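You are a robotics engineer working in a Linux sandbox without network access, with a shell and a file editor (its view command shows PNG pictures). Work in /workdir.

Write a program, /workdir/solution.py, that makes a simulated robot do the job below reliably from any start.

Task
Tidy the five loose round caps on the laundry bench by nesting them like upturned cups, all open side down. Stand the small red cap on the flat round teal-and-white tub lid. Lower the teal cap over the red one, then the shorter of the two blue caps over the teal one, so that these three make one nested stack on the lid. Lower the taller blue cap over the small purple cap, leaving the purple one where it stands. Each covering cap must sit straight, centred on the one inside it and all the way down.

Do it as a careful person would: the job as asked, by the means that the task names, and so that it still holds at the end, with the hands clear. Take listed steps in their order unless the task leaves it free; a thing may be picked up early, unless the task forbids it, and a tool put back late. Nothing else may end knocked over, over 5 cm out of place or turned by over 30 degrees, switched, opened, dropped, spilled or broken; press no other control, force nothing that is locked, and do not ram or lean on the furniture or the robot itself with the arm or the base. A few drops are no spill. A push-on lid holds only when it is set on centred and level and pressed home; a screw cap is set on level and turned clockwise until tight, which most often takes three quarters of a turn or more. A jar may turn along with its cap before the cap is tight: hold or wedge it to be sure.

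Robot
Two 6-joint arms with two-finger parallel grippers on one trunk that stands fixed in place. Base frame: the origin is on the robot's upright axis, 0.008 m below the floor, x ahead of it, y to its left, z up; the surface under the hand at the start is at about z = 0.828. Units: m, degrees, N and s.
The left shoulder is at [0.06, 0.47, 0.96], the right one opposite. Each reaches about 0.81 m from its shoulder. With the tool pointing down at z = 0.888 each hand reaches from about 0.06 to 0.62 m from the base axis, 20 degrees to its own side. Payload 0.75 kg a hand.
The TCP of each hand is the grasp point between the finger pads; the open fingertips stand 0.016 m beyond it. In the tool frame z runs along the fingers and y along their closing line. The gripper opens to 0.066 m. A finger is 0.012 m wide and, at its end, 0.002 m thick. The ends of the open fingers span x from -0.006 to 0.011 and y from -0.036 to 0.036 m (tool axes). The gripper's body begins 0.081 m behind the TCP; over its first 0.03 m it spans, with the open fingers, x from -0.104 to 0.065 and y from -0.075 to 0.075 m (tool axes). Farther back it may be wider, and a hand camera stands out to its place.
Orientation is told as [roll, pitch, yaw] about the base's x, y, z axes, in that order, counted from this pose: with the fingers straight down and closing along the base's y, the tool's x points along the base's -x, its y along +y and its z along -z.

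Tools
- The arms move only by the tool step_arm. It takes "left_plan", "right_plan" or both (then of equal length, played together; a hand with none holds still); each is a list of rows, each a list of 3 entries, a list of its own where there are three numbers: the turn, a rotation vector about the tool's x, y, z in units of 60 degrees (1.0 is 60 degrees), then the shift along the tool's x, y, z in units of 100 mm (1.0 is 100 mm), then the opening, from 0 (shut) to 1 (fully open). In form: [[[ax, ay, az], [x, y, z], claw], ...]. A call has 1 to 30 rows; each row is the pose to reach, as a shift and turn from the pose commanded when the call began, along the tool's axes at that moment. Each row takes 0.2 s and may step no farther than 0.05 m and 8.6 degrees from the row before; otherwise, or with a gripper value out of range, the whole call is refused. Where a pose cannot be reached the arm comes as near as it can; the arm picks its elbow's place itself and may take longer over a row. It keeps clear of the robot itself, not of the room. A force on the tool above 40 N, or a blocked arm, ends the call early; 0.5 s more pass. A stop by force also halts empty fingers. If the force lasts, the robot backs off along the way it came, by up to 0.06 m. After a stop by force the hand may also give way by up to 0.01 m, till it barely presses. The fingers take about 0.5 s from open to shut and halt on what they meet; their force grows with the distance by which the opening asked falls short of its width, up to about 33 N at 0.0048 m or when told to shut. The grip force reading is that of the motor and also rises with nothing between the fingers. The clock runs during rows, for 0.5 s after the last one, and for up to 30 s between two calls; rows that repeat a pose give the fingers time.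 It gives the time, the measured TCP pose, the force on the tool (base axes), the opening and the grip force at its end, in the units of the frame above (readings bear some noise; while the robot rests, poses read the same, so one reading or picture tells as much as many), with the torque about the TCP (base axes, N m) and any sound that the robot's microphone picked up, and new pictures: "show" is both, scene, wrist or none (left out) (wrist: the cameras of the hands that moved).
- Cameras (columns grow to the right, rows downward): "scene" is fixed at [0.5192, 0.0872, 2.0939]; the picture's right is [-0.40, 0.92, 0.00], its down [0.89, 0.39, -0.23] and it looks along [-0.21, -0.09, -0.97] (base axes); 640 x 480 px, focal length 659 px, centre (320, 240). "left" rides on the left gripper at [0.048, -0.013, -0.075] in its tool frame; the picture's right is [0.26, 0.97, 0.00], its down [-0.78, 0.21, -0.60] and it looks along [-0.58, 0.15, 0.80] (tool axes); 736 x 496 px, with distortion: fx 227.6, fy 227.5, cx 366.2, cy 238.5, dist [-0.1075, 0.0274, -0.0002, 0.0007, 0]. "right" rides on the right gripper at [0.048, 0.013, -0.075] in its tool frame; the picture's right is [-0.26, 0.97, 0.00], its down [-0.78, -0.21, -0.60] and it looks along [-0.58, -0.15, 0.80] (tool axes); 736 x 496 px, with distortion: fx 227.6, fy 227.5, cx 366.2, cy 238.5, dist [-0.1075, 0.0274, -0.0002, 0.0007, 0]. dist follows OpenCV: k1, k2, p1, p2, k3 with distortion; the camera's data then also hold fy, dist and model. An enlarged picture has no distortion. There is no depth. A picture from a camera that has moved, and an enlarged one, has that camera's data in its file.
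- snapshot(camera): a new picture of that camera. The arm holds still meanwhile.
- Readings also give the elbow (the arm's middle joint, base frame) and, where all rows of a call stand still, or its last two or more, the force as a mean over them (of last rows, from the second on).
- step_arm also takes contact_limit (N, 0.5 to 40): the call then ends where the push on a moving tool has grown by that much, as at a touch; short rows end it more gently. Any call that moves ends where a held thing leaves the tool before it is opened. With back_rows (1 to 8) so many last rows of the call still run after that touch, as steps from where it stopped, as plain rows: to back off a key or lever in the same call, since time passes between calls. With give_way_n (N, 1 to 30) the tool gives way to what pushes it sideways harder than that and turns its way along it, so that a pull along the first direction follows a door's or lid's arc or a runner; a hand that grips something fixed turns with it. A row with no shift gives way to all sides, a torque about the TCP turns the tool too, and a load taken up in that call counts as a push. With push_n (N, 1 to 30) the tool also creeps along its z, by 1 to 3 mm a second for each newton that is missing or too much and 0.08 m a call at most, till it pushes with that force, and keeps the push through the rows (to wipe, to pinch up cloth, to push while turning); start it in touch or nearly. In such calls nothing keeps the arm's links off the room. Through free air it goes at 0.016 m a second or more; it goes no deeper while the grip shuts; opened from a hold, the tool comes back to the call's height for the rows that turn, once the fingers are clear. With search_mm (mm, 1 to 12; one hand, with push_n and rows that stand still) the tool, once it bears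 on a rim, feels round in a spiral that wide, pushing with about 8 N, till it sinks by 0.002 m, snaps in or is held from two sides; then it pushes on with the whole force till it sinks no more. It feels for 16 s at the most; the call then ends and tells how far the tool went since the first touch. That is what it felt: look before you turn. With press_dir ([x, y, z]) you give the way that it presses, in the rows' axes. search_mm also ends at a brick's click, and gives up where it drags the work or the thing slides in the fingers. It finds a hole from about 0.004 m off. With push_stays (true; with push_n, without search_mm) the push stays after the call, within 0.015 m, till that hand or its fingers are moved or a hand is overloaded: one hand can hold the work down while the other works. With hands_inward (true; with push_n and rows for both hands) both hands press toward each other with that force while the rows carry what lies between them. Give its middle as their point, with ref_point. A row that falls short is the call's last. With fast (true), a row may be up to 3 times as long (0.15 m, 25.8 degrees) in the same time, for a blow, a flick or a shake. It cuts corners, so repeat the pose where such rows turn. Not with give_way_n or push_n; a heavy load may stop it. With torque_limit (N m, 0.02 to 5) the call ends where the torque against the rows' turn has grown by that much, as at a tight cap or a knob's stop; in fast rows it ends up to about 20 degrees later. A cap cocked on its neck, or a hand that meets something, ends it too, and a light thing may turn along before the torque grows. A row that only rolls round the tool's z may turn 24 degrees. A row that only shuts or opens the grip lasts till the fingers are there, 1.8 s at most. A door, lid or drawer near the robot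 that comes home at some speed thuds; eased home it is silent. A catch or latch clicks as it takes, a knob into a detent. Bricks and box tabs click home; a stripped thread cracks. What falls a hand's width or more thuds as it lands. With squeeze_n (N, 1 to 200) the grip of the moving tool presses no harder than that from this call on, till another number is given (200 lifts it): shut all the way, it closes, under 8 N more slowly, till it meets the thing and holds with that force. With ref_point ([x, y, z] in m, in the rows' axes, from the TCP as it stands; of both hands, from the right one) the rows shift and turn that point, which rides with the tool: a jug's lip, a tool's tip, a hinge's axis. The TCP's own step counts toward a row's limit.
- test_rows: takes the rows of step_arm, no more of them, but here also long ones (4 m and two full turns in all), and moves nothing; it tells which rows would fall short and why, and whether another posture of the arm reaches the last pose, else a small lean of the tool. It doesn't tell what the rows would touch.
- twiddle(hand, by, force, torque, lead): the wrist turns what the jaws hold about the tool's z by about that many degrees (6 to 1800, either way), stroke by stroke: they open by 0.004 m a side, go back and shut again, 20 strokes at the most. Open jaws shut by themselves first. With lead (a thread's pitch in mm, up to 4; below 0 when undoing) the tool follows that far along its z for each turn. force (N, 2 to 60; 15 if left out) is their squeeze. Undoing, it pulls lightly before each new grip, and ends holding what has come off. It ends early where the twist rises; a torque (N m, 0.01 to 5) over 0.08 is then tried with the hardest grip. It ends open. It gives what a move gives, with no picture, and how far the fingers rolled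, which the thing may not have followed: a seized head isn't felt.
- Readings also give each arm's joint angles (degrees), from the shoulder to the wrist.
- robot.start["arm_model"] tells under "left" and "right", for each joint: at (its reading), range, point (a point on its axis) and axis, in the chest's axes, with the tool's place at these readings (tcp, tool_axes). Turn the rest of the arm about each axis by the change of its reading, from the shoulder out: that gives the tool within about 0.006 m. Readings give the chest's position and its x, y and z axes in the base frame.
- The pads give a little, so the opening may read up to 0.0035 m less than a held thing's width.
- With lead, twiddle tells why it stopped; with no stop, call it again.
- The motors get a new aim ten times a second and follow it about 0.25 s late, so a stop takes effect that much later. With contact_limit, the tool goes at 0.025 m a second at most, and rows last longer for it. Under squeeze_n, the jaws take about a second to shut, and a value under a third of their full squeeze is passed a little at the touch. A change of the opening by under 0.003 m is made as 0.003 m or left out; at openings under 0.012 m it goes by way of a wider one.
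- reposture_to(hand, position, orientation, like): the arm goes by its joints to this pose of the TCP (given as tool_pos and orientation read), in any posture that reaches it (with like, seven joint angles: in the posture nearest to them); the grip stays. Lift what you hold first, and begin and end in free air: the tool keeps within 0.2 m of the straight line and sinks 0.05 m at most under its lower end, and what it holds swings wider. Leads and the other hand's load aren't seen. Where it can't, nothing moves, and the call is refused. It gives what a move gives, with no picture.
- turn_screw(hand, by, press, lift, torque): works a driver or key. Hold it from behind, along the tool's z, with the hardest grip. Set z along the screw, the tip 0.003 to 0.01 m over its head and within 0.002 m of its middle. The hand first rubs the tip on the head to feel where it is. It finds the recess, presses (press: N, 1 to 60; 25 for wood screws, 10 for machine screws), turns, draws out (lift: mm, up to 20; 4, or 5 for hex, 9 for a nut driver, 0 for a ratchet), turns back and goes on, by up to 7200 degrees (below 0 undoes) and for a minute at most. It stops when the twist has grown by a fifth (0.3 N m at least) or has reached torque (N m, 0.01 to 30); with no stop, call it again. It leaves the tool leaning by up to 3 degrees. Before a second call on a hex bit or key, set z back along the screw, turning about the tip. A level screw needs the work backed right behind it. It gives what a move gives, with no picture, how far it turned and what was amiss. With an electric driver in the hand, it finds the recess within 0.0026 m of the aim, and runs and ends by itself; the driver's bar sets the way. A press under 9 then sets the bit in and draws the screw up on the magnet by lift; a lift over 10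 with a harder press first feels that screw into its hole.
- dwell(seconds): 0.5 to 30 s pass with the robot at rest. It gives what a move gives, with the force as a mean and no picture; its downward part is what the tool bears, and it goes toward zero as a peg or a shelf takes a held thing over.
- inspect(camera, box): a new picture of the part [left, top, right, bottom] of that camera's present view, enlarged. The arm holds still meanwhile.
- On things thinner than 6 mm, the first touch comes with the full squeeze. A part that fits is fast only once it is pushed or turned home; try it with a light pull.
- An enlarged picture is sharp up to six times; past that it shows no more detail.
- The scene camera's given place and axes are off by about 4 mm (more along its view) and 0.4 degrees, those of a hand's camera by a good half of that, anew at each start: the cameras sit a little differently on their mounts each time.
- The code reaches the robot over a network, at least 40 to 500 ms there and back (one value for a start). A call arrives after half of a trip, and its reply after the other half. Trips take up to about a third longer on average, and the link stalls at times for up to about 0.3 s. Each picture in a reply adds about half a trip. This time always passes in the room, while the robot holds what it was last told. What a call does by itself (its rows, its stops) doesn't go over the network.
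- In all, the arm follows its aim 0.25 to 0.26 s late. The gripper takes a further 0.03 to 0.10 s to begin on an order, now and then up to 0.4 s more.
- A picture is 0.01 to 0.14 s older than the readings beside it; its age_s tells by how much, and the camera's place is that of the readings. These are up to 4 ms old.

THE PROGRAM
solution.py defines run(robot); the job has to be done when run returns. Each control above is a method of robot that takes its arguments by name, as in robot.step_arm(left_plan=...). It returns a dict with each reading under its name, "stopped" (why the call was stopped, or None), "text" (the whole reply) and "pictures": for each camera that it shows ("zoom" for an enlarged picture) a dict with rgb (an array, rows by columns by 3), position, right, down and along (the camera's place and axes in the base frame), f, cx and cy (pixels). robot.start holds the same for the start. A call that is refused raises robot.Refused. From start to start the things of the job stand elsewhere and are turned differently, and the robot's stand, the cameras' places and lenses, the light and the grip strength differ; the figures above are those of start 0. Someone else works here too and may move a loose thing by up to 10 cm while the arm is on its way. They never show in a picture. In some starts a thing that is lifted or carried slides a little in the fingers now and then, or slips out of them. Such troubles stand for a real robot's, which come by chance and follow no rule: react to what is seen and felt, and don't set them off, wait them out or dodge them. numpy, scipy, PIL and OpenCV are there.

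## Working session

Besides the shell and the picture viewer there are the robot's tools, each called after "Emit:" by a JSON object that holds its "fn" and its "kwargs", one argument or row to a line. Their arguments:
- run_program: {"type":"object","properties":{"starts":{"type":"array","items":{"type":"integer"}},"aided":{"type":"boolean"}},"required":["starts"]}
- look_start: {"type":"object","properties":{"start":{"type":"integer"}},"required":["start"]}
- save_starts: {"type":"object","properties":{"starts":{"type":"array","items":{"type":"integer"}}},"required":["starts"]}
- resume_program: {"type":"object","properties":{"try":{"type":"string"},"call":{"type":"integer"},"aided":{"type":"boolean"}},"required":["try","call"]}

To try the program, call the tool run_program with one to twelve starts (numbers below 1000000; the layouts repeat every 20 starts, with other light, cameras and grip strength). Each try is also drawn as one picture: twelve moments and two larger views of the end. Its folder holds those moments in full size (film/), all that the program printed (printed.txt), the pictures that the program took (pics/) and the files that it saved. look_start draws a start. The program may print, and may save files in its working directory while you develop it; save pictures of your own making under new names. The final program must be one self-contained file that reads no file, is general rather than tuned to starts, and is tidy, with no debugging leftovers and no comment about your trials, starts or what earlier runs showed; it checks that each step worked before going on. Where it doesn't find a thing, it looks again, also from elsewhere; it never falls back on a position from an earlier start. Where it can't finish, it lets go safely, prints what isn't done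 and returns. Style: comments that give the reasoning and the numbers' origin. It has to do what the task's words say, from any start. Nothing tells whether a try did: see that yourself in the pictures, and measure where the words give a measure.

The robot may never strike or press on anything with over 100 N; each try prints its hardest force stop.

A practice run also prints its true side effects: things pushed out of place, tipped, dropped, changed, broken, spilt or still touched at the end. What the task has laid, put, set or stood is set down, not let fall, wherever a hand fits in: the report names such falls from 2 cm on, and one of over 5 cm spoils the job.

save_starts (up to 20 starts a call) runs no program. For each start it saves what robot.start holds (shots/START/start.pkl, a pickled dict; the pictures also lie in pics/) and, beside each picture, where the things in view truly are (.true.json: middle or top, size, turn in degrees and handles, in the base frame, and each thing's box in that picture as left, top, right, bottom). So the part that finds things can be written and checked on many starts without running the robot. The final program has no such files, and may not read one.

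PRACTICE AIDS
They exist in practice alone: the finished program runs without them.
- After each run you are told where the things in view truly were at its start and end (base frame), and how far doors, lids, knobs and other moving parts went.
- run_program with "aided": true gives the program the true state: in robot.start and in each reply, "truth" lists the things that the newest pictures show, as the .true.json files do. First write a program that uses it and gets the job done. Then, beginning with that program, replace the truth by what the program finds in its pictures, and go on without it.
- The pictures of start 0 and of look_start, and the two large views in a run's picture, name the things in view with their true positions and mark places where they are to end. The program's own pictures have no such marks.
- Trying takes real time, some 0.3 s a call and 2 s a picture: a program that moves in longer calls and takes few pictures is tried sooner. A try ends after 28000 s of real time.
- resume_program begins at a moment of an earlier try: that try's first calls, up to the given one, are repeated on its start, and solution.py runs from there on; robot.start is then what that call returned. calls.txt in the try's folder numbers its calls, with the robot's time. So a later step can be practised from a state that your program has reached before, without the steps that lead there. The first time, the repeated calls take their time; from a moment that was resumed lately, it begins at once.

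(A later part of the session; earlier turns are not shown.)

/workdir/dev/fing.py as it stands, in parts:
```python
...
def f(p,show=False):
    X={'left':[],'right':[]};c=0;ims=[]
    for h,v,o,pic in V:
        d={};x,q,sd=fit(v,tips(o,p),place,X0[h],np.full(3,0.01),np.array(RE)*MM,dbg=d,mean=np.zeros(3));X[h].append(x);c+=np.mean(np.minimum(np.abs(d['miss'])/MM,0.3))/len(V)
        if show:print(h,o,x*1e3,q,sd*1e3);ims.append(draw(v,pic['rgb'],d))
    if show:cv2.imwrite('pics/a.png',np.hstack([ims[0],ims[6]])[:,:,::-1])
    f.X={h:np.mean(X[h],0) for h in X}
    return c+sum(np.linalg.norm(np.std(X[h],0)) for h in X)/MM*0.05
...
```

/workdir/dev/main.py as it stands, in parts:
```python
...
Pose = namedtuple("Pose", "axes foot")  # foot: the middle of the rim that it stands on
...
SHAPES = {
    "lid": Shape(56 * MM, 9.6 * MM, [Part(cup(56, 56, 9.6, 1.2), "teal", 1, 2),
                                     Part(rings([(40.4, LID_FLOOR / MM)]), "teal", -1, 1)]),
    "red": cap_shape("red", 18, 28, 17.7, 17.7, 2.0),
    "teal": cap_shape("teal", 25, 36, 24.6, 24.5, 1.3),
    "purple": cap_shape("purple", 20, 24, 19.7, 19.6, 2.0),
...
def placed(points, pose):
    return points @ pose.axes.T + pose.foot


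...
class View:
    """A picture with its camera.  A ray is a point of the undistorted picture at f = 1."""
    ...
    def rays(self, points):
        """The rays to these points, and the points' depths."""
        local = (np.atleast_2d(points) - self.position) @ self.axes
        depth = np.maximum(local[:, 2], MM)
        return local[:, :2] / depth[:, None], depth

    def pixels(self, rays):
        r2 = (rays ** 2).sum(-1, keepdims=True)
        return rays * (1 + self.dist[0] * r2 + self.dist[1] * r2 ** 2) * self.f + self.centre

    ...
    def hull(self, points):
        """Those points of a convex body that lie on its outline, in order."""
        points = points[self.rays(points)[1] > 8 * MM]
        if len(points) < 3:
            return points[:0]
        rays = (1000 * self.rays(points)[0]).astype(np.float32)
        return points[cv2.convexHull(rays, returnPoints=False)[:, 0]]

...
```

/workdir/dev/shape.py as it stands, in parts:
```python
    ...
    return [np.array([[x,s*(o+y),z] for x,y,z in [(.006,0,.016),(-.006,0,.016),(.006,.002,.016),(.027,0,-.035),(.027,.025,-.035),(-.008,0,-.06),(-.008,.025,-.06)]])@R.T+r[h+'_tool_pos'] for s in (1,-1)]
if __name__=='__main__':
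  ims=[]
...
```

```bash
cd /workdir && sed -n 318,592p dev/main.py
```

```text
    and the share of the outline that ends within 0.4 mm (the ribs' depth) of an edge.
    """
    x = np.zeros(len(spread))
    stiffness = np.diag(np.array(spread) ** -2.0)
    for reach in reaches:
        edges, tried = visible_edges(view, parts, poses_at(x), screens, reach)
        for scale in (reach / 2, reach / 4, reach / 6):
            miss = misses(view, edges, poses_at(x))
            slopes = np.stack([(misses(view, edges, poses_at(x + d)) - miss) / 1e-5
                               for d in 1e-5 * np.eye(len(x))], 1)
            weighted = slopes.T / (0.4 * MM * (1 + (miss / scale) ** 2)) ** 2
            x -= np.linalg.solve(weighted @ slopes + stiffness, weighted @ miss + stiffness @ x)
    close = np.abs(misses(view, edges, poses_at(x))) < 0.4 * MM
    return x, close.sum() / max(tried, 20)


def fit_thing(view, name, pose, shift, tilt, reaches, screens=()):
    """The pose of one thing, expected within shift (x, y, z) and tilt of this one."""
    parts = SHAPES[name].parts

    def poses_at(x):
        return [Pose(pose.axes @ turn([x[3], x[4], 0]), pose.foot + x[:3])] * len(parts)

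    x, share = fit(view, parts, poses_at, [*shift, tilt, tilt], reaches, screens)
    return poses_at(x)[0], share


def fit_stack(view, name, lid, offset, shift, tilt, screens):
    """The lid's pose and the offset from its foot of the cap that stands on it."""
    cap_parts, lid_parts = SHAPES[name].parts, SHAPES["lid"].parts

    def poses_at(x):
        below = Pose(lid.axes @ turn([x[3], x[4], 0]), lid.foot + x[:3])
        above = Pose(below.axes, placed(offset + [x[5], x[6], 0], below))
        return [above] * len(cap_parts) + [below] * len(lid_parts)

    spread = [*shift, tilt, tilt, 0.5 * MM, 0.5 * MM]
    x, share = fit(view, cap_parts + lid_parts, poses_at, spread, NARROW, screens)
    return poses_at(x)[-1], offset + [x[5], x[6], 0], share


# ---------------------------------------------------------------------------- moving

JOINTS = [0, 1, 3, 4, 5, 6]  # the third of the seven listed joints is fixed
# How far each joint's command has to lead it to keep it turning upward and downward in
# its reading (friction and sag).  The shoulder's lead grows with its load and is given
# per metre of reach.  These are typical values; each arm refines its own as it moves.
LEAD = {1: np.array([0.09, -0.4, 0.0, 0.15, 0.0, 0.2]),
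        -1: np.array([-0.1, -3.7, -0.7, -0.1, -0.25, -0.2])}
LEAD_RANGE = np.array([0.15, 1.5, 0.5, 0.2, 0.3, 0.2])
STILL = np.array([0.02, 0.05, 0.05, 0.3, 0.1, 0.3])  # a joint asked for less is left alone
FAST, SLOW = 18 * MM, 2.5 * MM  # the way made in a row of 0.2 s
SQUEEZE = 8  # N: many times a cap's weight, yet little enough to leave it round


class Arm:
    """One arm with its camera.

    tool is the TCP's place as read, with its axes corrected by bend, the tilt that the
    camera sees against the bench.  shift leads from the map to the places as read.
    """

    def __init__(self, robot, side):
        self.robot, self.side = robot, side
        model = robot.start["arm_model"][side]
        chest = np.array(robot.start["chest position"])
        self.rest = np.array(model["at"])[JOINTS]
        self.limits = np.array(model["range"])[JOINTS]
        self.pivots = np.array(model["point"])[JOINTS] + chest
        axes = np.array(model["axis"])[JOINTS]
        self.joint_axes = axes / np.linalg.norm(axes, axis=1, keepdims=True)
        self.rest_tool = Pose(Rotation.from_matrix(np.transpose(model["tool_axes"])).as_matrix(),
                              model["tcp"] + chest)
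        self.shoulder = self.pivots[1]
        # Straight ahead of the shoulder the hand is out of the scene camera's and the
        # other arm's way.
        self.home = np.array([0.33, self.shoulder[1], 1.06])
        self.lead = {way: lead.copy() for way, lead in LEAD.items()}
        self.bend, self.shift = LEVEL, np.zeros(3)
        self.has_looked = False
        self.claw = 1.0
        self.read(robot.start)
        self.command = self.joints
        camera = camera_pose(robot.start["pictures"][side])
        self.mount = Pose(self.reading.axes.T @ camera.axes,
                          (camera.foot - self.reading.foot) @ self.reading.axes)
        self.lens = View(robot.start["pictures"][side], self.mount)  # in tool axes

    @property
    def tool(self):
        return Pose(self.reading.axes @ self.bend, self.reading.foot)

    def read(self, reply):
        angles = reply[self.side + "_orientation"]
        self.reading = Pose(Rotation.from_euler("xyz", angles, degrees=True).as_matrix() @ TOOL_DOWN,
                            np.array(reply[self.side + "_tool_pos"]))
        self.opening = reply[self.side + "_opening"]
        # The joints are told to 0.1 degrees, 1 mm at the hand; the pose is finer.
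        coarse = np.array(reply[self.side + "_joint angles"])[JOINTS]
        fine = self.solve(self.reading, coarse)
        self.joints = coarse if fine is None else fine

    def forward(self, joints):
        """The tool's pose as it would be read at these joint angles, and the Jacobian."""
        link = Pose(LEVEL, np.zeros(3))
        axes, pivots = [], []
        for axis, pivot, angle in zip(self.joint_axes, self.pivots, (joints - self.rest) * DEG):
            axes.append(link.axes @ axis)
            pivots.append(placed(pivot, link))
            turned = link.axes @ turn(axis * angle)
            link = Pose(turned, pivots[-1] - turned @ pivot)
        tool = Pose(link.axes @ self.rest_tool.axes, placed(self.rest_tool.foot, link))
        return tool, np.hstack([np.cross(axes, tool.foot - np.array(pivots)), axes]).T

    def solve(self, pose, joints):
        """The joint angles near these at which the tool reads this pose, or None."""
        for _ in range(60):
            now, jacobian = self.forward(joints)
            error = np.r_[pose.foot - now.foot, turn_vector(pose.axes @ now.axes.T)]
            if np.abs(error).max() < 1e-6:
                inside = (joints > self.limits[:, 0]) & (joints < self.limits[:, 1])
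                return joints if inside.all() else None
            step = np.linalg.solve(jacobian.T @ jacobian + 1e-6 * np.eye(6), jacobian.T @ error)
            joints = joints + step / DEG * min(1, 0.3 / np.abs(step).max())
        return None

    def bearing(self, place):
        return np.arctan2(*(place - self.shoulder)[1::-1]) / DEG

    def leaning(self, place, lean, swing=0):
        """Tool axes with level jaws, the fingers leaning away from the shoulder (degrees)."""
        angles = [-lean, self.bearing(place) + swing]
        return Rotation.from_euler("yz", angles, degrees=True).as_matrix() @ TOOL_DOWN

    def at_ease(self, axes, place):
        """Whether this pose keeps elbow and wrist well clear of being stretched straight."""
        waist = self.bearing(place) * self.joint_axes[0, 2]
        joints = self.solve(Pose(axes @ self.bend.T, place), np.array([waist, 20, 90, 0, 40, 0]))
        return joints is not None and joints[2] > 28 and joints[4] > 14

    def check(self, reply):
        """Take a reply's readings.  A stopped call leaves the commanded pose unknown."""
        self.read(reply)
        if reply["stopped"]:
            self.command = None
            raise Trouble(f"the {self.side} arm stopped: {reply['stopped']}")

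    def reposture(self, pose):
        """Go to an absolute pose, after which the commanded pose is known."""
        angles = Rotation.from_matrix(pose.axes @ TOOL_DOWN).as_euler("xyz", degrees=True)
        self.check(self.robot.reposture_to(hand=self.side, position=pose.foot.tolist(),
                                           orientation=angles.tolist(),
                                           like=np.insert(self.joints, 2, 0).tolist()))
        self.command = self.solve(pose, self.joints)

    def step(self, rows, **options):
        self.check(self.robot.step_arm(**{self.side + "_plan": rows}, **options))

    def send(self, commands):
        """Command these joint angles one after another, as rows of tool poses."""
        for first in range(0, len(commands), 30):
            batch = commands[first:first + 30]
            start = self.forward(self.command)[0]
            poses = [self.forward(command)[0] for command in batch]
            self.step([[(turn_vector(start.axes.T @ pose.axes) / (60 * DEG)).tolist(),
                        ((pose.foot - start.foot) @ start.axes / 0.1).tolist(), self.claw]
                       for pose in poses])
            self.command = batch[-1]

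    def lead_scale(self, place):
        return np.array([1, flat(place - self.shoulder), 1, 1, 1, 1])

    def move(self, place, axes, pace=SLOW):
        """Take the TCP straight to a pose, leading each joint by its friction.

        Without the lead, the shoulder's dead band alone is worth 30 mm of height.
        """
        start, before = self.reading, self.joints
        twist = turn_vector(axes @ self.bend.T @ start.axes.T)
        count = int(max(3, np.linalg.norm(place - start.foot) / pace + 1,
                        np.linalg.norm(twist) / (4 * DEG) + 1))
        joints, lead, commands = before, self.command - before, []
        for part in np.arange(1, count + 1) / count:
            part = (part + np.sin(part * np.pi / 2)) / 2  # eases into the end
            at = start.foot + (place - start.foot) * part
            ahead = self.solve(Pose(turn(twist * part) @ start.axes, at), joints)
            if ahead is None:
                raise Trouble(f"the {self.side} arm cannot reach {np.round(place, 3)}")
            ways = np.sign(ahead - joints) * (np.abs(ahead - joints) > STILL / count)
            needed = np.select([ways == way for way in self.lead],
                               [value * self.lead_scale(at) for value in self.lead.values()], lead)
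            if np.abs(needed - lead).max() > 0.4:  # take up the slack before going on
                commands.append(joints + 0.8 * needed + 0.2 * lead)
            joints, lead = ahead, needed
            commands.append(joints + lead)
        self.send(commands + commands[-1:])
        shown = (self.command - self.joints) / self.lead_scale(place)
        for way, value in self.lead.items():
            turned = (ways == way) & ((self.joints - before) * way > 0.15)
            likely = np.clip(shown, LEAD[way] - LEAD_RANGE, LEAD[way] + LEAD_RANGE)
            value[turned] += 0.3 * (likely - value)[turned]

    def settle(self, place, axes, pace=SLOW, within=0.6 * MM):
        """Move, and touch up: every move ends some 0.7 mm astray, 1 mm in height."""
        for _ in range(5):
            self.move(place, axes, pace)
            error = place - self.reading.foot
            if flat(error) < within and abs(error[2]) < 2 * within:
                break

    def grip(self, claw):
        self.claw = claw
        self.step([[[0, 0, 0], [0, 0, 0], claw]] * 4, squeeze_n=SQUEEZE)

    def enlarge(self, points_in_tool, margin):
        box = self.lens.box(points_in_tool, margin)
        return self.robot.inspect(camera=self.side, box=box)["pictures"]["zoom"]

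    def look(self, points, margin):
        """An enlarged view of these points."""
        picture = self.enlarge((points - self.tool.foot) @ self.tool.axes, margin)
        # The arm may have crept on since the last reply; the picture tells where it is now.
        camera = camera_pose(picture)
        axes = camera.axes @ self.mount.axes.T
        self.reading = Pose(axes, camera.foot - axes @ self.mount.foot)
        joints = self.solve(self.reading, self.joints)
        self.joints = self.joints if joints is None else joints
        return View(picture, Pose(self.tool.axes @ self.lens.axes,
                                  placed(self.lens.position, self.tool)))

    def finger_screens(self):
        return [placed(finger, self.tool)
                for finger in fingers(np.vstack([FINGERTIP, KNUCKLE]), self.opening)]

    def find_camera(self):
        """Find from the open fingertips where the camera truly sits on its mount."""
        parts = [Part(tip, "dark", 1, 0) for tip in fingers(FINGERTIP, self.opening)]
        inward = np.array([0, -np.sign(self.home[1]), 0])
        for aside in (0.0, 0.08, 0.16):  # in case something dark lies behind a fingertip
            if aside:
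                self.move(self.home + aside * inward, TOOL_DOWN, FAST)
            picture = self.enlarge(np.vstack([part.points for part in parts]), 5 * MM)
            offset, share = fit(View(picture, self.mount), parts,
                                lambda x: [Pose(LEVEL, x)] * 2, [10 * MM] * 3, WIDE)
            if share > SEEN:
                self.lens.position = self.mount.foot - offset
                return
        raise Trouble(f"the {self.side} camera does not show its fingertips")


# ---------------------------------------------------------------------------- the job

# The middle of the stretch of bench that the hands reach, and its radius; the height is
# only a first guess, which the lid's size in the picture replaces.
BENCH_MIDDLE, BENCH_RADIUS = np.array([0.40, 0.0, 0.82]), 0.45
CLEAR = 12 * MM  # the room left when passing over or beside things
LEANS = (35, 40, 30, 45, 25, 50, 20, 55)  # degrees, the best first
SWINGS = (0, 12, -12, 24, -24, 36, -36, 50, -50, 70, -70, 90, -90)
CENTRED = 2 * MM  # a cover farther than this from its inner cap's axis is set again
ON_LID = 8 * MM  # the same for the red cap: the stack then stays on the flat label


class Job:
    def __init__(self, robot):
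        self.robot = robot
        self.arms = [Arm(robot, "left"), Arm(robot, "right")]
        self.bench = BENCH_MIDDLE[2]
        self.at = {}  # the map: each thing's foot where it was last seen
        self.seen = set()  # the things that the last survey showed
        self.held = None  # the name of the cap in the hand
        self.hold = None  # its pose in tool axes

    # ---- the scene camera

    def on_lid(self, foot):
```

```bash
cd /workdir && grep -v "     fit" runs/006_start0/dbg.txt | cut -c1-260 | head -90
```

```text
MOUNT [ 1.4 -4.1 -3.4]
MOUNT [-0.   0.9  0.6]
SURVEY c11 {'lid': [427.4, 15.5, 800.1], 'purple': [313.3, -85.0, 800.1], 'red': [338.4, 138.5, 800.1], 'short blue': [438.8, -160.9, 800.1], 'tall blue': [320.2, -210.2, 800.1], 'teal': [446.8, 188.4, 800.1]} off [('red', 151.9), ('teal', 119.3), ('short blue
PLAN ('red', 'lid') left (35,)
  watch c14 t13 red shift [ 15.8 -11.4  27. ] bend [-2.3  1.1  1.6] pinch [-15.8  12.7  46.5] [357. 130. 842.] 0
  watch c20 t23 red shift [ 15.  -11.1  27.7] bend [-2.5  1.3  1.7] pinch [ 0.9 -1.7 54.7] [357. 130. 842.] 0
  watch c23 t26 red shift [ 14.7 -11.4  27.8] bend [-2.4  1.4  1.7] pinch [ 0.   0.1 49.5] [357. 130. 842.] 0
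  watch c25 t29 red shift [ 14.5 -11.5  27.7] bend [-2.4  1.4  1.7] pinch [ 0.6  0.  32.9] [357. 130. 842.] 0
  watch c28 t33 red shift [ 14.4 -11.6  27.8] bend [-2.4  1.3  1.7] pinch [-0.8  0.  17.2] [357. 130. 842.] 0
  GRIP c34 (0.0,) 0.035 [ 56.5  15.4 121.9 -58.8  18.   84.8]
  watch c37 t48 lid shift [ 39.3 -23.   24.7] bend [-1.8  0.4  1.3] err [-84.5  90.8  16.2] hold [11.1  0.4 20.5] [-32.9   0.2] op 35.0 [382.  85. 853.] 1 [444.   9. 833.] 0
  TROUBLE in watch the lid one is not where it was
  GRIP c41 (1.0,) 0.066 [49.  39.4 75.2  3.8 30.6 -2.7]
SURVEY c52 {'lid': [427.5, 15.5, 800.1], 'purple': [313.3, -85.0, 800.1], 'red': [449.5, 2.2, 808.5], 'short blue': [438.8, -160.9, 800.1], 'tall blue': [320.2, -210.2, 800.1], 'teal': [446.8, 188.4, 800.1]} off [('red', 25.7), ('teal', 186.2), ('short blue', 
PLAN ('red', 'lid') left (35,)
  watch c56 t81 red shift [14.6 -9.7 27.8] bend [-1.5  1.5  1. ] pinch [ 23.1 -12.5  67.9] [465.  -4. 852.] 0
  watch c60 t88 red shift [15.8 -9.5 28.2] bend [-1.4  1.3  1. ] pinch [-1.9  0.4 52.9] [465.  -4. 852.] 0
  watch c66 t96 red shift [15.5 -9.6 28.3] bend [-1.4  1.3  1. ] pinch [-0.3 -0.1 50.4] [465.  -4. 852.] 0
  watch c72 t105 red shift [15.8 -9.7 28.9] bend [-1.4  1.3  1. ] pinch [ 0.2  0.7 31.5] [465.  -4. 852.] 0
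  watch c78 t114 red shift [15.8 -9.9 29.1] bend [-1.4  1.2  1. ] pinch [ 0.3  1.5 17.2] [466.  -4. 852.] 0
  GRIP c82 (0.0,) 0.035 [49.  39.6 76.1  3.7 28.1 -2.8]
  watch c85 t126 lid shift [15.8 -9.6 28.7] bend [-1.4  1.2  1. ] err [ 22.5 -11.1  24.1] hold [12.7  0.3 18.2] [-32.    0.9] op 35.0 [466.  -3. 865.] 0 [444.   9. 833.] 0
  watch c88 t129 lid shift [16.7 -9.4 28.9] bend [-1.4  1.3  1. ] err [ 0.2  0.5 20.7] hold [12.7  0.3 18.1] [-32.1   0.8] op 35.0 [445.   9. 862.] 1 [444.   9. 833.] 0
  watch c92 t135 lid shift [16.7 -9.3 28.8] bend [-1.4  1.2  1. ] err [-0.4 -0.1 10.9] hold [12.6  0.3 18.4] [-32.1   0.7] op 34.8 [444.   9. 852.] 1 [444.   9. 833.] 0
  watch c94 t137 lid shift [ 17.6 -10.1  28.8] bend [-1.4  1.2  1. ] err [-0.7 -0.9 10.5] hold [12.5  0.3 18.5] [-31.9   0.7] op 34.8 [444.   7. 852.] 0 [445.   8. 833.] 0
  watch c100 t145 lid shift [ 17.1 -10.1  28.8] bend [-1.4  1.1  1. ] err [ 0.5  0.5 11.3] hold [12.8  0.3 18. ] [-32.2   1. ] op 34.8 [446.   8. 852.] 1 [445.   9. 833.] 0
  watch c102 t147 lid shift [ 16.5 -11.1  28.9] bend [-1.4  1.1  1. ] err [ 1.1  0.1 10.6] hold [12.5  0.3 18.4] [-31.3   1.1] op 34.8 [445.   8. 852.] 0 [444.   8. 833.] 0
  watch c106 t152 lid shift [ 16.4 -10.9  28.8] bend [-1.4  1.1  1. ] err [-0.   0.2 11.8] hold [12.6  0.3 18.2] [-31.5   1. ] op 34.8 [444.   7. 853.] 1 [444.   8. 833.] 0
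  watch c108 t154 lid shift [ 16.2 -11.6  28.5] bend [-1.4  1.1  1. ] err [ 1.  -0.7 10.7] hold [12.5  0.3 18.3] [-31.2   1.1] op 34.8 [445.   6. 852.] 0 [444.   7. 833.] 0
  watch c110 t156 lid shift [ 16.6 -11.7  28.7] bend [-1.4  1.1  1. ] err [-0.5 -0.  11.3] hold [12.5  0.3 18.1] [-31.2   1.1] op 34.8 [444.   7. 853.] 1 [444.   7. 833.] 0
  watch c112 t158 lid shift [ 16.6 -11.9  28.6] bend [-1.4  1.1  1. ] err [-0.3 -0.2 10.5] hold [12.3  0.2 17.5] [-31.    1.6] op 34.8 [444.   6. 852.] 0 [445.   7. 833.] 0
  watch c114 t160 lid shift [ 17.9 -13.1  28.6] bend [-1.4  1.1  1. ] err [-0.3 -0.2 10.6] hold [12.3  0.2 17.5] [-30.8   1.6] op 34.8 [445.   5. 852.] 0 [446.   6. 833.] 0
  watch c116 t162 lid shift [ 18.4 -13.6  28.4] bend [-1.4  1.1  1. ] err [-0.1 -0.3 10.6] hold [12.3  0.  17.3] [-30.4   2.1] op 34.7 [446.   5. 852.] 0 [446.   5. 833.] 0
  watch c118 t164 lid shift [ 18.6 -14.   28.7] bend [-1.4  1.1  1. ] err [-0.  -0.3 10.6] hold [12.3 -0.  17.1] [-30.1   2.4] op 34.7 [446.   5. 852.] 0 [446.   5. 833.] 0
  watch c120 t165 lid shift [ 18.9 -15.4  28.7] bend [-1.4  1.2  1. ] err [ 0.  -0.5 10.7] hold [12.2 -0.1 17.1] [-29.9   2.7] op 34.7 [447.   3. 852.] 0 [447.   4. 833.] 0
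  watch c122 t167 lid shift [ 18.7 -15.3  28.8] bend [-1.4  1.2  1. ] err [ 0.  -0.4 10.7] hold [12.2 -0.1 17. ] [-29.6   2.6] op 34.7 [447.   3. 852.] 0 [447.   4. 833.] 0
  watch c124 t169 lid shift [ 18.9 -16.   28.6] bend [-1.4  1.2  1. ] err [-0.  -0.4 10.7] hold [12.2 -0.1 17. ] [-29.5   2.7] op 34.7 [447.   2. 852.] 0 [447.   3. 833.] 0
  watch c126 t170 lid shift [ 19.1 -15.9  28.6] bend [-1.4  1.2  1. ] err [ 0.  -0.3 10.8] hold [12.1 -0.1 16.8] [-29.2   2.8] op 34.7 [447.   2. 852.] 0 [447.   3. 833.] 0
  watch c128 t172 lid shift [ 19.9 -16.9  28.8] bend [-1.4  1.2  1. ] err [ 0.1 -0.5 10.7] hold [12.  -0.1 16.9] [-28.9   2.9] op 34.7 [448.   2. 852.] 0 [448.   2. 833.] 0
  watch c130 t174 lid shift [ 20.1 -16.8  28.4] bend [-1.4  1.2  1. ] err [ 0.1 -0.4 10.7] hold [12.  -0.1 16.8] [-28.7   2.8] op 34.7 [448.   1. 852.] 0 [448.   2. 833.] 0
  watch c132 t176 lid shift [ 20.  -16.8  28.7] bend [-1.4  1.2  1. ] err [ 0.1 -0.4 10.8] hold [12.  -0.  16.8] [-28.5   2.6] op 34.7 [448.   1. 852.] 0 [448.   2. 833.] 0
  watch c134 t178 lid shift [ 20.1 -17.   28.7] bend [-1.4  1.2  1. ] err [ 0.1 -0.5 10.7] hold [11.9 -0.1 16.9] [-28.3   3. ] op 34.7 [448.   1. 852.] 0 [448.   2. 833.] 0
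  watch c136 t180 lid shift [ 20.9 -17.9  28.6] bend [-1.4  1.2  1. ] err [ 0.2 -0.4 10.8] hold [11.9 -0.  16.9] [-28.2   2.7] op 34.7 [449.   0. 852.] 0 [449.   1. 833.] 0
  watch c138 t182 lid shift [ 21.5 -18.8  28.3] bend [-1.4  1.2  1. ] err [ 0.3 -0.5 10.8] hold [11.9 -0.1 16.9] [-28.    2.8] op 34.7 [450.  -1. 852.] 0 [449.   0. 833.] 0
  watch c140 t184 lid shift [ 21.6 -19.3  28.3] bend [-1.4  1.1  1. ] err [ 0.3 -0.6 10.7] hold [11.9 -0.1 16.8] [-27.7   2.8] op 34.7 [450.  -1. 852.] 0 [450.   0. 833.] 0
  watch c142 t185 lid shift [ 21.5 -19.5  28.3] bend [-1.4  1.1  1. ] err [ 0.4 -0.6 10.9] hold [11.8 -0.1 16.8] [-27.7   2.8] op 34.7 [450.  -1. 852.] 0 [450.   0. 833.] 0
  watch c144 t187 lid shift [ 22.  -19.4  28.4] bend [-1.3  1.2  1. ] err [ 0.3 -0.5 10.9] hold [11.9 -0.  16.8] [-27.6   2.7] op 34.7 [450.  -1. 852.] 0 [450.  -1. 833.] 0
  GRIP c145 (1.0,) 0.0653 [50.7 40.2 73.  -2.2 36.1  1.8]
SURVEY c156 {'lid': [424.1, -2.0, 800.1], 'purple': [313.3, -85.0, 800.1], 'red': [425.8, -1.9, 808.5], 'short blue': [438.8, -160.9, 800.1], 'tall blue': [320.2, -210.3, 800.1], 'teal': [446.9, 188.4, 800.1]} off [('red', 1.7), ('teal', 191.5), ('short blue',
PLAN ('teal', 'red') left (35,)
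  watch c159 t212 teal shift [ 15.5 -12.7  27.8] bend [-1.9  1.1  1.3] pinch [ 6.  -8.4 79.3] [464. 178. 846.] 0
  watch c163 t218 teal shift [ 15.  -13.   28.5] bend [-1.6  1.5  1.1] pinch [ 0.7 -0.2 59.8] [464. 178. 846.] 0
  watch c165 t220 teal shift [ 14.5 -12.9  28.7] bend [-1.6  1.5  1.1] pinch [ 0.8  0.2 56. ] [464. 178. 846.] 0
  watch c171 t229 teal shift [ 14.4 -12.6  29. ] bend [-1.6  1.6  1.1] pinch [-0.3 -0.1 37.6] [464. 178. 846.] 0
  watch c175 t235 teal shift [ 14.5 -12.9  29.2] bend [-1.7  1.5  1.2] pinch [-0.5  0.6 23.4] [464. 178. 846.] 0
  GRIP c176 (0.0,) 0.0491 [ 39.2  19.6 112.9 -31.7  13.4  44.3]
  watch c179 t243 red shift [ 20.2 -11.   27.9] bend [-1.6  0.8  1.2] err [ 1.  66.6 12.4] hold [16.3  0.3 26.1] [-33.4   0.3] op 48.3 [448.  56. 865.] 1 [442.  -8. 852.] 0
  watch c183 t250 red shift [16.7 -9.  28. ] bend [-1.5  1.1  1. ] err [ 1.7 -2.1 39.9] hold [16.4  0.2 26. ] [-32.9   0.4] op 48.3 [446. -12. 892.] 1 [442.  -8. 852.] 0
  watch c185 t252 red shift [16.6 -8.9 28. ] bend [-1.4  1.2  1. ] err [-0.6  0.1 30.6] hold [16.2  0.2 26.3] [-32.8   0.4] op 48.3 [444.  -9. 883.] 1 [442.  -8. 852.] 0
  watch c191 t261 red shift [16.8 -8.9 28.3] bend [-1.4  1.2  1. ] err [-0.5  0.9 17.3] hold [16.3  0.3 26.1] [-33.2   0.2] op 48.3 [444.  -9. 870.] 1 [442.  -8. 852.] 0
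  watch c197 t270 red shift [16.7 -8.7 28.9] bend [-1.4  1.3  1. ] err [ 0.3 -0.4  4.8] hold [16.1  0.4 26.2] [-33.5   0.1] op 48.3 [444. -10. 858.] 1 [442.  -8. 852.] 0
  watch c199 t272 red shift [16.9 -8.8 28.9] bend [-1.4  1.3  1. ] err [0.1 0.  2.9] hold [16.2  0.4 26.2] [-33.4   0.1] op 48.3 [444.  -9. 856.] 0 [442.  -8. 852.] 0
  watch c201 t274 red shift [16.9 -9.5 28.9] bend [-1.4  1.2  1. ] err [-0.1 -0.   2.5] hold [16.1  0.3 26.2] [-33.4   0.2] op 48.3 [444. -10. 856.] 0 [443.  -8. 852.] 0
  watch c203 t276 red shift [17.6 -9.6 28.7] bend [-1.4  1.2  1. ] err [-0.6  0.4  2.4] hold [16.8  0.2 25.9] [-32.1   0.2] op 48.3 [445. -10. 856.] 0 [443.  -9. 852.] 0
  watch c205 t278 red shift [ 19.7 -11.2  28.6] bend [-1.4  1.2  1. ] err [ 0.  -0.2  2.6] hold [15.9  0.3 26.5] [-32.4   0.2] op 48.3 [447. -12. 856.] 0 [445. -10. 852.] 0
  watch c207 t280 red shift [ 20.8 -12.5  28.9] bend [-1.4  1.2  1. ] err [ 0.2 -0.4  2.4] hold [15.7  0.3 26.5] [-32.5   0.4] op 48.3 [448. -13. 856.] 0 [447. -11. 852.] 0
  watch c209 t282 red shift [ 21.6 -13.6  28.5] bend [-1.4  1.2  1. ] err [ 0.2 -0.4  2.4] hold [15.7  0.3 26.5] [-32.5   0.3] op 48.3 [449. -14. 856.] 0 [447. -12. 852.] 0
  watch c211 t284 red shift [ 22.4 -14.   28.6] bend [-1.4  1.2  1. ] err [ 0.1 -0.3  2.6] hold [15.8  0.3 26.5] [-32.7   0.4] op 48.3 [450. -15. 856.] 0 [448. -13. 852.] 0
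  watch c213 t286 red shift [ 22.4 -14.2  28.6] bend [-1.4  1.2  1. ] err [ 0.3 -0.6  2.4] hold [15.6  0.3 26.8] [-32.3   0.2] op 48.3 [450. -15. 856.] 0 [448. -13. 852.] 0
  watch c215 t288 red shift [ 22.6 -14.3  28.6] bend [-1.5  1.2  1. ] err [ 0.3 -0.5  2.4] hold [15.6  0.3 26.7] [-32.2   0.3] op 48.3 [450. -15. 856.] 0 [448. -13. 852.] 0
  watch c217 t290 red shift [ 22.9 -14.7  28.6] bend [-1.4  1.2  1. ] err [ 0.3 -0.5  2.3] hold [15.6  0.3 26.7] [-32.1   0.4] op 48.3 [450. -15. 856.] 0 [448. -13. 852.] 0
  watch c219 t292 red shift [ 23.  -15.2  28.5] bend [-1.4  1.2  1. ] err [ 0.4 -0.6  2.4] hold [15.5  0.3 26.7] [-32.    0.3] op 48.3 [451. -16. 856.] 0 [449. -14. 852.] 0
  watch c221 t293 red shift [ 23.2 -15.   28.6] bend [-1.4  1.2  1. ] err [ 0.4 -0.6  2.4] hold [15.4  0.2 26.8] [-31.8   0.4] op 48.3 [451. -16. 856.] 0 [449. -14. 852.] 0
  watch c223 t295 red shift [ 23.6 -15.5  28.5] bend [-1.4  1.2  1. ] err [ 0.5 -0.6  2.3] hold [15.4  0.2 26.9] [-31.7   0.5] op 48.3 [451. -16. 856.] 0 [449. -14. 852.] 0
  watch c225 t297 red shift [ 24.  -16.2  28.7] bend [-1.4  1.2  1. ] err [ 0.5 -0.7  2.2] hold [15.3  0.2 26.9] [-31.5   0.4] op 48.3 [452. -17. 856.] 0 [450. -15. 852.] 0
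  watch c227 t299 red shift [ 24.1 -16.2  28.6] bend [-1.4  1.2  1. ] err [ 0.5 -0.7  2.3] hold [15.2  0.2 26.9] [-31.4   0.5] op 48.3 [452. -17. 856.] 0 [450. -15. 852.] 0
  watch c229 t301 red shift [ 24.2 -16.1  28.5] bend [-1.4  1.2  1. ] err [ 0.4 -0.6  2.3] hold [15.3  0.2 26.8] [-31.4   0.7] op 48.3 [452. -17. 856.] 0 [450. -15. 852.] 0
  watch c231 t302 red shift [ 24.1 -16.3  28.7] bend [-1.4  1.2  1. ] err [ 0.4 -0.5  2.4] hold [15.3  0.2 26.8] [-31.3   0.8] op 48.3 [452. -17. 856.] 0 [450. -15. 852.] 0
  watch c233 t304 red shift [ 24.1 -16.3  28.7] bend [-1.4  1.2  1. ] err [ 0.3 -0.5  2.4] hold [15.3  0.1 26.7] [-31.4   0.9] op 48.3 [452. -17. 856.] 0 [450. -15. 852.] 0
  watch c235 t306 red shift [ 23.6 -15.9  28.5] bend [-1.4  1.2  1. ] err [ 0.3 -0.6  2.3] hold [15.1  0.1 26.9] [-30.9   0.9] op 48.3 [451. -16. 856.] 0 [449. -14. 852.] 0
  watch c237 t308 red shift [ 23.7 -15.8  28.5] bend [-1.4  1.2  1. ] err [ 0.3 -0.7  2.3] hold [15.   0.1 27. ] [-30.8   0.7] op 48.3 [451. -16. 856.] 0 [449. -14. 852.] 0
  watch c239 t310 red shift [ 23.5 -15.8  28.4] bend [-1.4  1.2  1. ] err [ 0.2 -0.5  2.4] hold [15.1  0.  26.8] [-30.9   1.1] op 48.3 [451. -16. 856.] 0 [449. -14. 852.] 0
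  GRIP c240 (1.0,) 0.066 [51.3 40.  74.2  1.1 33.1 -0.8]
SURVEY c250 {'lid': [431.1, -8.8, 800.1], 'purple': [313.3, -85.0, 800.1], 'short blue': [438.8, -160.9, 800.1], 'tall blue': [320.2, -210.3, 800.1], 'teal': [434.1, -11.0, 808.5]} off [('red', 2.7), ('teal', 1.4), ('short blue', 150.0), ('tall blue', 125.5)]
PLAN ('short blue', 'teal') right (35,)
  TROUBLE in watch the short blue one is not where it was
SURVEY c262 {'lid': [431.1, -8.8, 800.1], 'purple': [313.3, -85.0, 800.1], 'short blue': [438.8, -161.0, 800.1], 'tall blue': [320.2, -210.2, 800.1], 'teal': [434.1, -11.0, 808.5]} off [('red', 2.7), ('teal', 1.4), ('short blue', 150.1), ('tall blue', 125.4)]
PLAN ('short blue', 'teal') right (35,)
  TROUBLE in watch the short blue one is not where it was
SURVEY c274 {'lid': [431.1, -8.8, 800.1], 'purple': [313.3, -85.0, 800.1], 'short blue': [438.3, -160.9, 800.1], 'tall blue': [320.2, -210.3, 800.1], 'teal': [434.1, -11.0, 808.5]} off [('red', 2.7), ('teal', 1.4), ('short blue', 150.0), ('tall blue', 125.5)]
```

```bash
cd /workdir && grep -n "PLAN ('short blue'" runs/006_start0/dbg.txt | head -1; awk '/PLAN \(.short blue/{f=1} f' runs/006_start0/dbg.txt | grep -v SURVEY | cut -c1-230 | head -70; echo ....; sed -n 1,40p runs/006_start0/dbg.txt | cut -c1-200 | grep "  fit"
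```

```text
271:PLAN ('short blue', 'teal') right (35,)
PLAN ('short blue', 'teal') right (35,)
     fit 186 thing short blue z94 d [-19.1 -27.9  28.2] tilt [0.5 9.6] q 0.34 
  TROUBLE in watch the short blue one is not where it was
     fit 187 thing lid z95 d [ 0.2 -1.1 -1.2] tilt [-0. -0.] q 0.90 
     fit 188 thing teal z96 d [ 0.3 -0.6 -0. ] tilt [0. 0.] q 0.75 
     fit 189 thing purple z97 d [1.3 1.1 0. ] tilt [-0. -0.] q 0.57 
     fit 190 thing short blue z98 d [0.2 2.2 0. ] tilt [ 0. -0.] q 0.62 
     fit 191 thing tall blue z98 d [1.6 2.6 0. ] tilt [-0.  0.] q 0.36 
     fit 192 thing short blue z99 d [ 0.9 -0.1 -0. ] tilt [ 0. -0.] q 0.57 
     fit 193 thing tall blue z99 d [2.  1.1 0. ] tilt [ 0. -0.] q 0.47 
PLAN ('short blue', 'teal') right (35,)
     fit 194 thing short blue z100 d [-18.4 -26.8  27.1] tilt [4.3 5.3] q 0.42 
  TROUBLE in watch the short blue one is not where it was
     fit 195 thing lid z101 d [-0.5  0.7 -0.8] tilt [-0. -0.] q 0.92 
     fit 196 thing teal z102 d [ 0.3 -0.6 -0. ] tilt [0. 0.] q 0.75 
     fit 197 thing purple z103 d [1.3 1.1 0. ] tilt [-0. -0.] q 0.57 
     fit 198 thing short blue z104 d [0.4 0.4 0. ] tilt [ 0. -0.] q 0.61 
     fit 199 thing tall blue z104 d [1.9 1.  0. ] tilt [-0.  0.] q 0.41 
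     fit 200 thing short blue z105 d [ 0.9 -0.1 -0. ] tilt [ 0. -0.] q 0.58 
     fit 201 thing tall blue z105 d [2.  1.1 0. ] tilt [ 0. -0.] q 0.48 
PLAN ('short blue', 'teal') right (35,)
     fit 202 thing short blue z106 d [-19.5 -27.8  28.2] tilt [-2.5  9.2] q 0.35 
  TROUBLE in watch the short blue one is not where it was
     fit 203 thing lid z107 d [ 0.2 -1.1 -1.2] tilt [-0. -0.] q 0.90 
     fit 204 thing teal z108 d [ 0.3 -0.6 -0. ] tilt [0. 0.] q 0.75 
     fit 205 thing purple z109 d [1.3 1.1 0. ] tilt [-0. -0.] q 0.58 
     fit 206 thing short blue z110 d [0.5 2.2 0. ] tilt [0. 0.] q 0.61 
     fit 207 thing tall blue z110 d [2.  2.7 0. ] tilt [-0.  0.] q 0.37 
     fit 208 thing short blue z111 d [ 0.9 -0.1 -0. ] tilt [ 0. -0.] q 0.55 
     fit 209 thing tall blue z111 d [2.  1.1 0. ] tilt [ 0. -0.] q 0.49 
PLAN ('short blue', 'teal') right (35,)
     fit 210 thing short blue z112 d [-20.4 -28.1  28.2] tilt [-3.2  8.1] q 0.39 
  TROUBLE in watch the short blue one is not where it was
     fit 211 thing lid z113 d [ 0.2 -1.1 -1.1] tilt [-0. -0.] q 0.90 
     fit 212 thing teal z114 d [ 0.3 -0.6 -0. ] tilt [0. 0.] q 0.75 
     fit 213 thing purple z115 d [-0.6  0.3  0. ] tilt [-0. -0.] q 0.62 
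     fit 214 thing short blue z116 d [0.1 0.2 0. ] tilt [0. 0.] q 0.61 
     fit 215 thing tall blue z116 d [1.5 0.7 0. ] tilt [-0.  0.] q 0.37 
     fit 216 thing short blue z117 d [ 0.9 -0.1 -0. ] tilt [ 0. -0.] q 0.58 
     fit 217 thing tall blue z117 d [2.  1.1 0. ] tilt [ 0. -0.] q 0.49 
PLAN ('short blue', 'teal') right (35,)
     fit 218 thing short blue z118 d [-18.9 -26.5  27.8] tilt [0.7 9.2] q 0.38 
  TROUBLE in watch the short blue one is not where it was
     fit 219 thing lid z119 d [ 0.2 -1.1 -1.2] tilt [-0. -0.] q 0.89 
     fit 220 thing teal z120 d [ 0.3 -0.6 -0. ] tilt [0. 0.] q 0.75 
     fit 221 thing purple z121 d [1.3 1.1 0. ] tilt [-0. -0.] q 0.60 
     fit 222 thing short blue z122 d [-0.   2.8  0. ] tilt [ 0. -0.] q 0.59 
     fit 223 thing tall blue z122 d [1.2 2.6 0. ] tilt [-0.  0.] q 0.34 
     fit 224 thing short blue z123 d [ 0.9 -0.1 -0. ] tilt [ 0. -0.] q 0.58 
     fit 225 thing tall blue z123 d [2.  1.1 0. ] tilt [ 0. -0.] q 0.50 
PLAN ('short blue', 'teal') right (35,)
     fit 226 thing short blue z124 d [-13.2 -14.2  23.5] tilt [-21.9 -25.2] q 0.23 
  TROUBLE in watch the short blue one is not where it was
     fit 227 thing lid z125 d [ 0.2 -1.1 -1.1] tilt [-0. -0.] q 0.90 
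     fit 228 thing teal z126 d [ 0.3 -0.6 -0. ] tilt [0. 0.] q 0.75 
     fit 229 thing purple z127 d [1.3 1.1 0. ] tilt [-0. -0.] q 0.59 
     fit 230 thing short blue z128 d [-0.3  0.8  0. ] tilt [0. 0.] q 0.61 
     fit 231 thing tall blue z128 d [1.2 1.2 0. ] tilt [-0.  0.] q 0.36 
     fit 232 thing short blue z129 d [ 0.9 -0.1 -0. ] tilt [ 0. -0.] q 0.59 
     fit 233 thing tall blue z129 d [2.  1.1 0. ] tilt [ 0. -0.] q 0.49 
PLAN ('short blue', 'teal') right (35,)
     fit 234 thing short blue z130 d [-21.6 -26.   26.5] tilt [-1.8  4.9] q 0.47 
  watch c323 t442 short blue shift [21.9  9.6 26.4] bend [-3.2 -3.6  2.2] pinch [-22.8  -8.1  56.6] [ 458. -161.  848.] 0
     fit 235 thing short blue z131 d [-1.1 -0.   1.5] tilt [ 0.  -3.1] q 0.71 
  watch c329 t452 short blue shift [21.9  2.9 28.1] bend [-2.  -0.8  1.4] pinch [-0.4  5.9 58.9] [ 462. -160.  848.] 0
     fit 236 thing short blue z132 d [-0.4 -0.6 -0. ] tilt [-0.1 -0.1] q 0.87 
  watch c332 t456 short blue shift [21.4  2.1 28.1] bend [-2.  -0.7  1.4] pinch [ 1.2  0.9 59. ] [ 462. -160.  848.] 0
     fit 237 thing short blue z133 d [-0.5 -0.3  0.4] tilt [-0.1 -0.1] q 0.88 
  watch c334 t459 short blue shift [20.8  1.7 28.5] bend [-2.  -0.5  1.4] pinch [ 1.   0.6 40.1] [ 462. -160.  848.] 0
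     fit 238 thing short blue z134 d [-0.3 -0.3  0.1] tilt [-0.1 -0.2] q 0.73 
....
     fit 0 thing lid z2 d [ -0.8  -1.1 -19.9] tilt [-0. -0.] q 0.91 
     fit 1 thing red z3 d [ 0.1  0.3 -0. ] tilt [0. 0.] q 0.64 
     fit 2 thing teal z4 d [ 0.1  0.6 -0. ] tilt [ 0. -0.] q 0.68 
     fit 3 thing purple z5 d [1.3 1.1 0. ] tilt [-0. -0.] q 0.60 
     fit 4 thing short blue z6 d [0.2 2.2 0. ] tilt [0. 0.] q 0.63 
     fit 5 thing tall blue z6 d [1.4 2.2 0. ] tilt [-0.  0.] q 0.31 
     fit 6 thing short blue z7 d [ 0.9 -0.1 -0. ] tilt [ 0. -0.] q 0.57 
     fit 7 thing tall blue z7 d [2.  1.1 0. ] tilt [ 0. -0.] q 0.49 
     fit 8 thing red z8 d [-26.7   9.   27.7] tilt [0.2 3. ] q 0.94 
     fit 9 thing red z9 d [0.7 0.7 0.7] tilt [-0.1  0.3] q 0.91 
     fit 10 thing red z10 d [-0.3 -0.2  0.1] tilt [-0. -0.] q 0.93 
     fit 11 thing red z11 d [-0.2 -0.1 -0. ] tilt [-0. -0.] q 0.98 
     fit 12 thing red z12 d [-0.2 -0.1  0.1] tilt [ 0.  -0.1] q 0.91 
     fit 13 thing red z13 d [-0.3 -0.3  0.6] tilt [ 0.5 -0.1] q 0.85 
     fit 14 thing lid z13 d [ 17.4 -17.4  -5. ] tilt [ 0.  -1.1] q 0.97 
     fit 15 thing red z14 d [ 0.3 -0.3 -0.4] tilt [0.7 0.1] q 0.76 
     fit 16 thing lid z14 d [ 9.8 -2.7 -8.7] tilt [-3.4  2.7] q 0.28 
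     fit 17 thing lid z15 d [-0.2  1.3  0.7] tilt [-0. -0.] q 0.89 
     fit 18 thing red z16 d [-0.4  1.4 -0. ] tilt [ 0. -0.] q 0.68 
     fit 19 thing teal z17 d [ 0.1  0.6 -0. ] tilt [ 0. -0.] q 0.67 
     fit 20 thing purple z18 d [1.3 1.1 0. ] tilt [-0. -0.] q 0.59 
     fit 21 thing short blue z19 d [0.2 2.2 0. ] tilt [0. 0.] q 0.62 
     fit 22 thing tall blue z19 d [ 1.4  2.1 -0. ] tilt [0. 0.] q 0.33 
     fit 23 thing short blue z20 d [ 0.9 -0.1 -0. ] tilt [ 0. -0.] q 0.57 
     fit 24 thing tall blue z20 d [2.  1.1 0. ] tilt [ 0. -0.] q 0.49 
```

```bash
cd /workdir && cat dev/ld.py dev/mont.py; ls runs/006_start0/pics | head; ls shots/0 shots/0/pics; cat shots/0/pics/*scene.true.json | head -c 2500
```

```text
import pickle,cv2,glob,numpy as np,os
def load(run):
    L=pickle.load(open(f'{run}/log.pkl','rb'))
    F={k:sorted(glob.glob(f'{run}/pics/*_{k}.png'),key=lambda f:int(os.path.basename(f).split('_')[0])) for k in ('left','right','scene','zoom')}
    for i,l in enumerate(L):
        for k,p in l[4]['pictures'].items():
            p['file']=F[k].pop(0)
    return L
def rgb(p):
    p=dict(p);p['rgb']=cv2.imread(p['file'])[:,:,::-1].copy();return p
import sys,numpy as np,cv2
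out,cols,w=sys.argv[1],int(sys.argv[2]),int(sys.argv[3])
ims=[]
for f in sys.argv[4:]:
    im=cv2.imread(f);h=int(w*0.72);s=min(w/im.shape[1],h/im.shape[0])
    im=cv2.resize(im,None,fx=s,fy=s,interpolation=cv2.INTER_AREA);o=np.zeros((h,w,3),np.uint8);o[:im.shape[0],:im.shape[1]]=im[:h,:w]
    cv2.putText(o,f.split('/')[-1][:-4],(3,14),0,0.45,(0,255,255),1);ims.append(o)
while len(ims)%cols: ims.append(ims[0]*0)
cv2.imwrite(out,np.vstack([np.hstack(ims[i:i+cols]) for i in range(0,len(ims),cols)]))
000_left.json
000_left.png
000_right.json
000_right.png
000_scene.json
000_scene.png
003_zoom.json
003_zoom.png
004_zoom.json
004_zoom.png
shots/0:
pics
start.pkl

shots/0/pics:
000_left.json
000_left.png
000_left.true.json
000_right.json
000_right.png
000_right.true.json
000_scene.json
000_scene.png
000_scene.true.json
{"time_s": 0.0, "things": [{"name": "lid", "centre": [0.357, 0.13, 0.842], "size": [0.036, 0.036, 0.028], "yaw": -96.0, "tilt": 0, "foot_top_z": [0.828, 0.856], "box": [371, 307, 388, 326]}, {"name": "lid", "centre": [0.444, 0.009, 0.833], "size": [0.112, 0.112, 0.01], "yaw": -96.0, "tilt": 0, "foot_top_z": [0.828, 0.838], "box": [276, 306, 334, 365]}, {"name": "lid", "centre": [0.464, 0.178, 0.846], "size": [0.05, 0.05, 0.036], "yaw": -96.0, "tilt": 0, "foot_top_z": [0.828, 0.864], "box": [370, 366, 398, 394]}, {"name": "lid", "centre": [0.455, -0.163, 0.848], "size": [0.058, 0.058, 0.04], "yaw": -96.0, "tilt": 0, "foot_top_z": [0.828, 0.868], "box": [202, 287, 236, 320]}, {"name": "lid", "centre": [0.339, -0.21, 0.854], "size": [0.057, 0.057, 0.052], "yaw": -96.0, "tilt": 0, "foot_top_z": [0.828, 0.88], "box": [206, 223, 238, 252]}, {"name": "lid", "centre": [0.333, -0.089, 0.84], "size": [0.04, 0.04, 0.024], "yaw": -96.0, "tilt": 0, "foot_top_z": [0.828, 0.852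], "box": [271, 250, 292, 272]}, {"name": "rack light button", "centre": [0.542, -0.399, 0.844], "handles": [[0.542, -0.399, 0.846]], "moves": "slides", "axis": [0.0, 0.0, -1.0], "now": -0.0, "shut_open": [0.0, 0.002], "box": [84, 293, 92, 301]}, {"name": "rack down button", "centre": [0.567, -0.4, 0.844], "handles": [[0.567, -0.4, 0.846]], "moves": "slides", "axis": [0.0, 0.0, -1.0], "now": -0.0, "shut_open": [0.0, 0.002], "box": [77, 305, 86, 313]}, {"name": "rack stop button", "centre": [0.592, -0.401, 0.844], "handles": [[0.592, -0.401, 0.846]], "moves": "slides", "axis": [0.0, 0.0, -1.0], "now": -0.0, "shut_open": [0.0, 0.002], "box": [71, 317, 79, 325]}, {"name": "drying rack remote", "centre": [0.583, -0.409, 0.836], "size": [0.046, 0.135, 0.015], "yaw": -92.0, "tilt": 0, "foot_top_z": [0.828, 0.843], "box": [47, 279, 103, 352]}, {"name": "rack up button", "centre": [0.617, -0.402, 0.844], "handles": [[0.617, -0.402, 0.846]], "moves": "slides", "axis": [0.0, 0.0, -1.0], "now": -0.0, "shut_open": [0.0, 0.002], "box": [64, 329, 72, 337]}]}
```

```bash
cd /workdir && cat > dev/rp.py <<'E'
import sys,pickle,glob,os,cv2,numpy as np
sys.path.insert(0,'/workdir/dev')
import main as M
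from main import *
np.set_printoptions(linewidth=200,suppress=True,precision=2)
def zfiles(run): return sorted(glob.glob(f'{run}/pics/*_zoom.png'),key=lambda f:int(os.path.basename(f).split('_')[0]))
def load(run):
    L=pickle.load(open(f'{run}/fits.pkl','rb'));return L,zfiles(run)
def view(l,Z):
    p=dict(l[1]);p['rgb']=cv2.imread(Z[p['idx']])[:,:,::-1].copy();v=View(p,Pose(*l[2]));v.bgr=p['rgb'][:,:,::-1].copy();return v
def draw(v,im,pts,col):
    h=v.hull(pts)
    if len(h): cv2.polylines(im,[np.int32(np.round(v.pixels(v.rays(h)[0])*16))],True,col,1,cv2.LINE_AA,4)
def drawthing(v,im,name,pose,col):
    for p in SHAPES[name].parts: draw(v,im,placed(p.points,Pose(*pose)),col)
def sheet(ims,out,cols=3,w=620):
    o=[]
    for im in ims:
        h=int(w*.68);s=min(w/im.shape[1],h/im.shape[0]);im=cv2.resize(im,None,fx=s,fy=s,interpolation=cv2.INTER_AREA);c=np.zeros((h,w,3),np.uint8);c[:im.shape[0],:im.shape[1]]=im[:h,:w];o.append(c)
    while len(o)%cols:o.append(o[0]*0)
    cv2.imwrite(out,np.vstack([np.hstack(o[i:i+cols]) for i in range(0,len(o),cols)]))
def show(run,ids,out='pics/a.png',cols=3,w=620,raw=False):
    L,Z=load(run);ims=[]
    for i in ids:
        l=L[i];v=view(l,Z);im=v.bgr.copy();a=l[3]
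        if not raw:
            n='lid' if l[0]=='stack' else a[0]
            drawthing(v,im,n,a[1],(0,0,255));drawthing(v,im,n,l[4][0],(0,255,255))
            if l[0]=='stack':
                b=Pose(*l[4][0]);drawthing(v,im,a[0],Pose(b.axes,placed(l[4][1],b)),(0,255,255))
            for s in (a[5] if len(a)>5 else []): draw(v,im,s,(255,0,255))
        cv2.putText(im,'%d %s %.2f'%(i,a[0],l[4][-1]),(3,20),0,0.7,(0,255,0),2);ims.append(im)
    sheet(ims,out,cols,w)
if __name__=='__main__':
    raw='raw' in sys.argv
    ids=[int(x) for x in sys.argv[2:] if x!='raw']
    show(glob.glob('runs/'+sys.argv[1]+'*')[0],ids,cols=2 if len(ids)<=4 else 3,w=736 if len(ids)<=4 else 620,raw=raw)
E
python dev/rp.py 006 14 16 186 234 6 7
```

```text
(no output)
```

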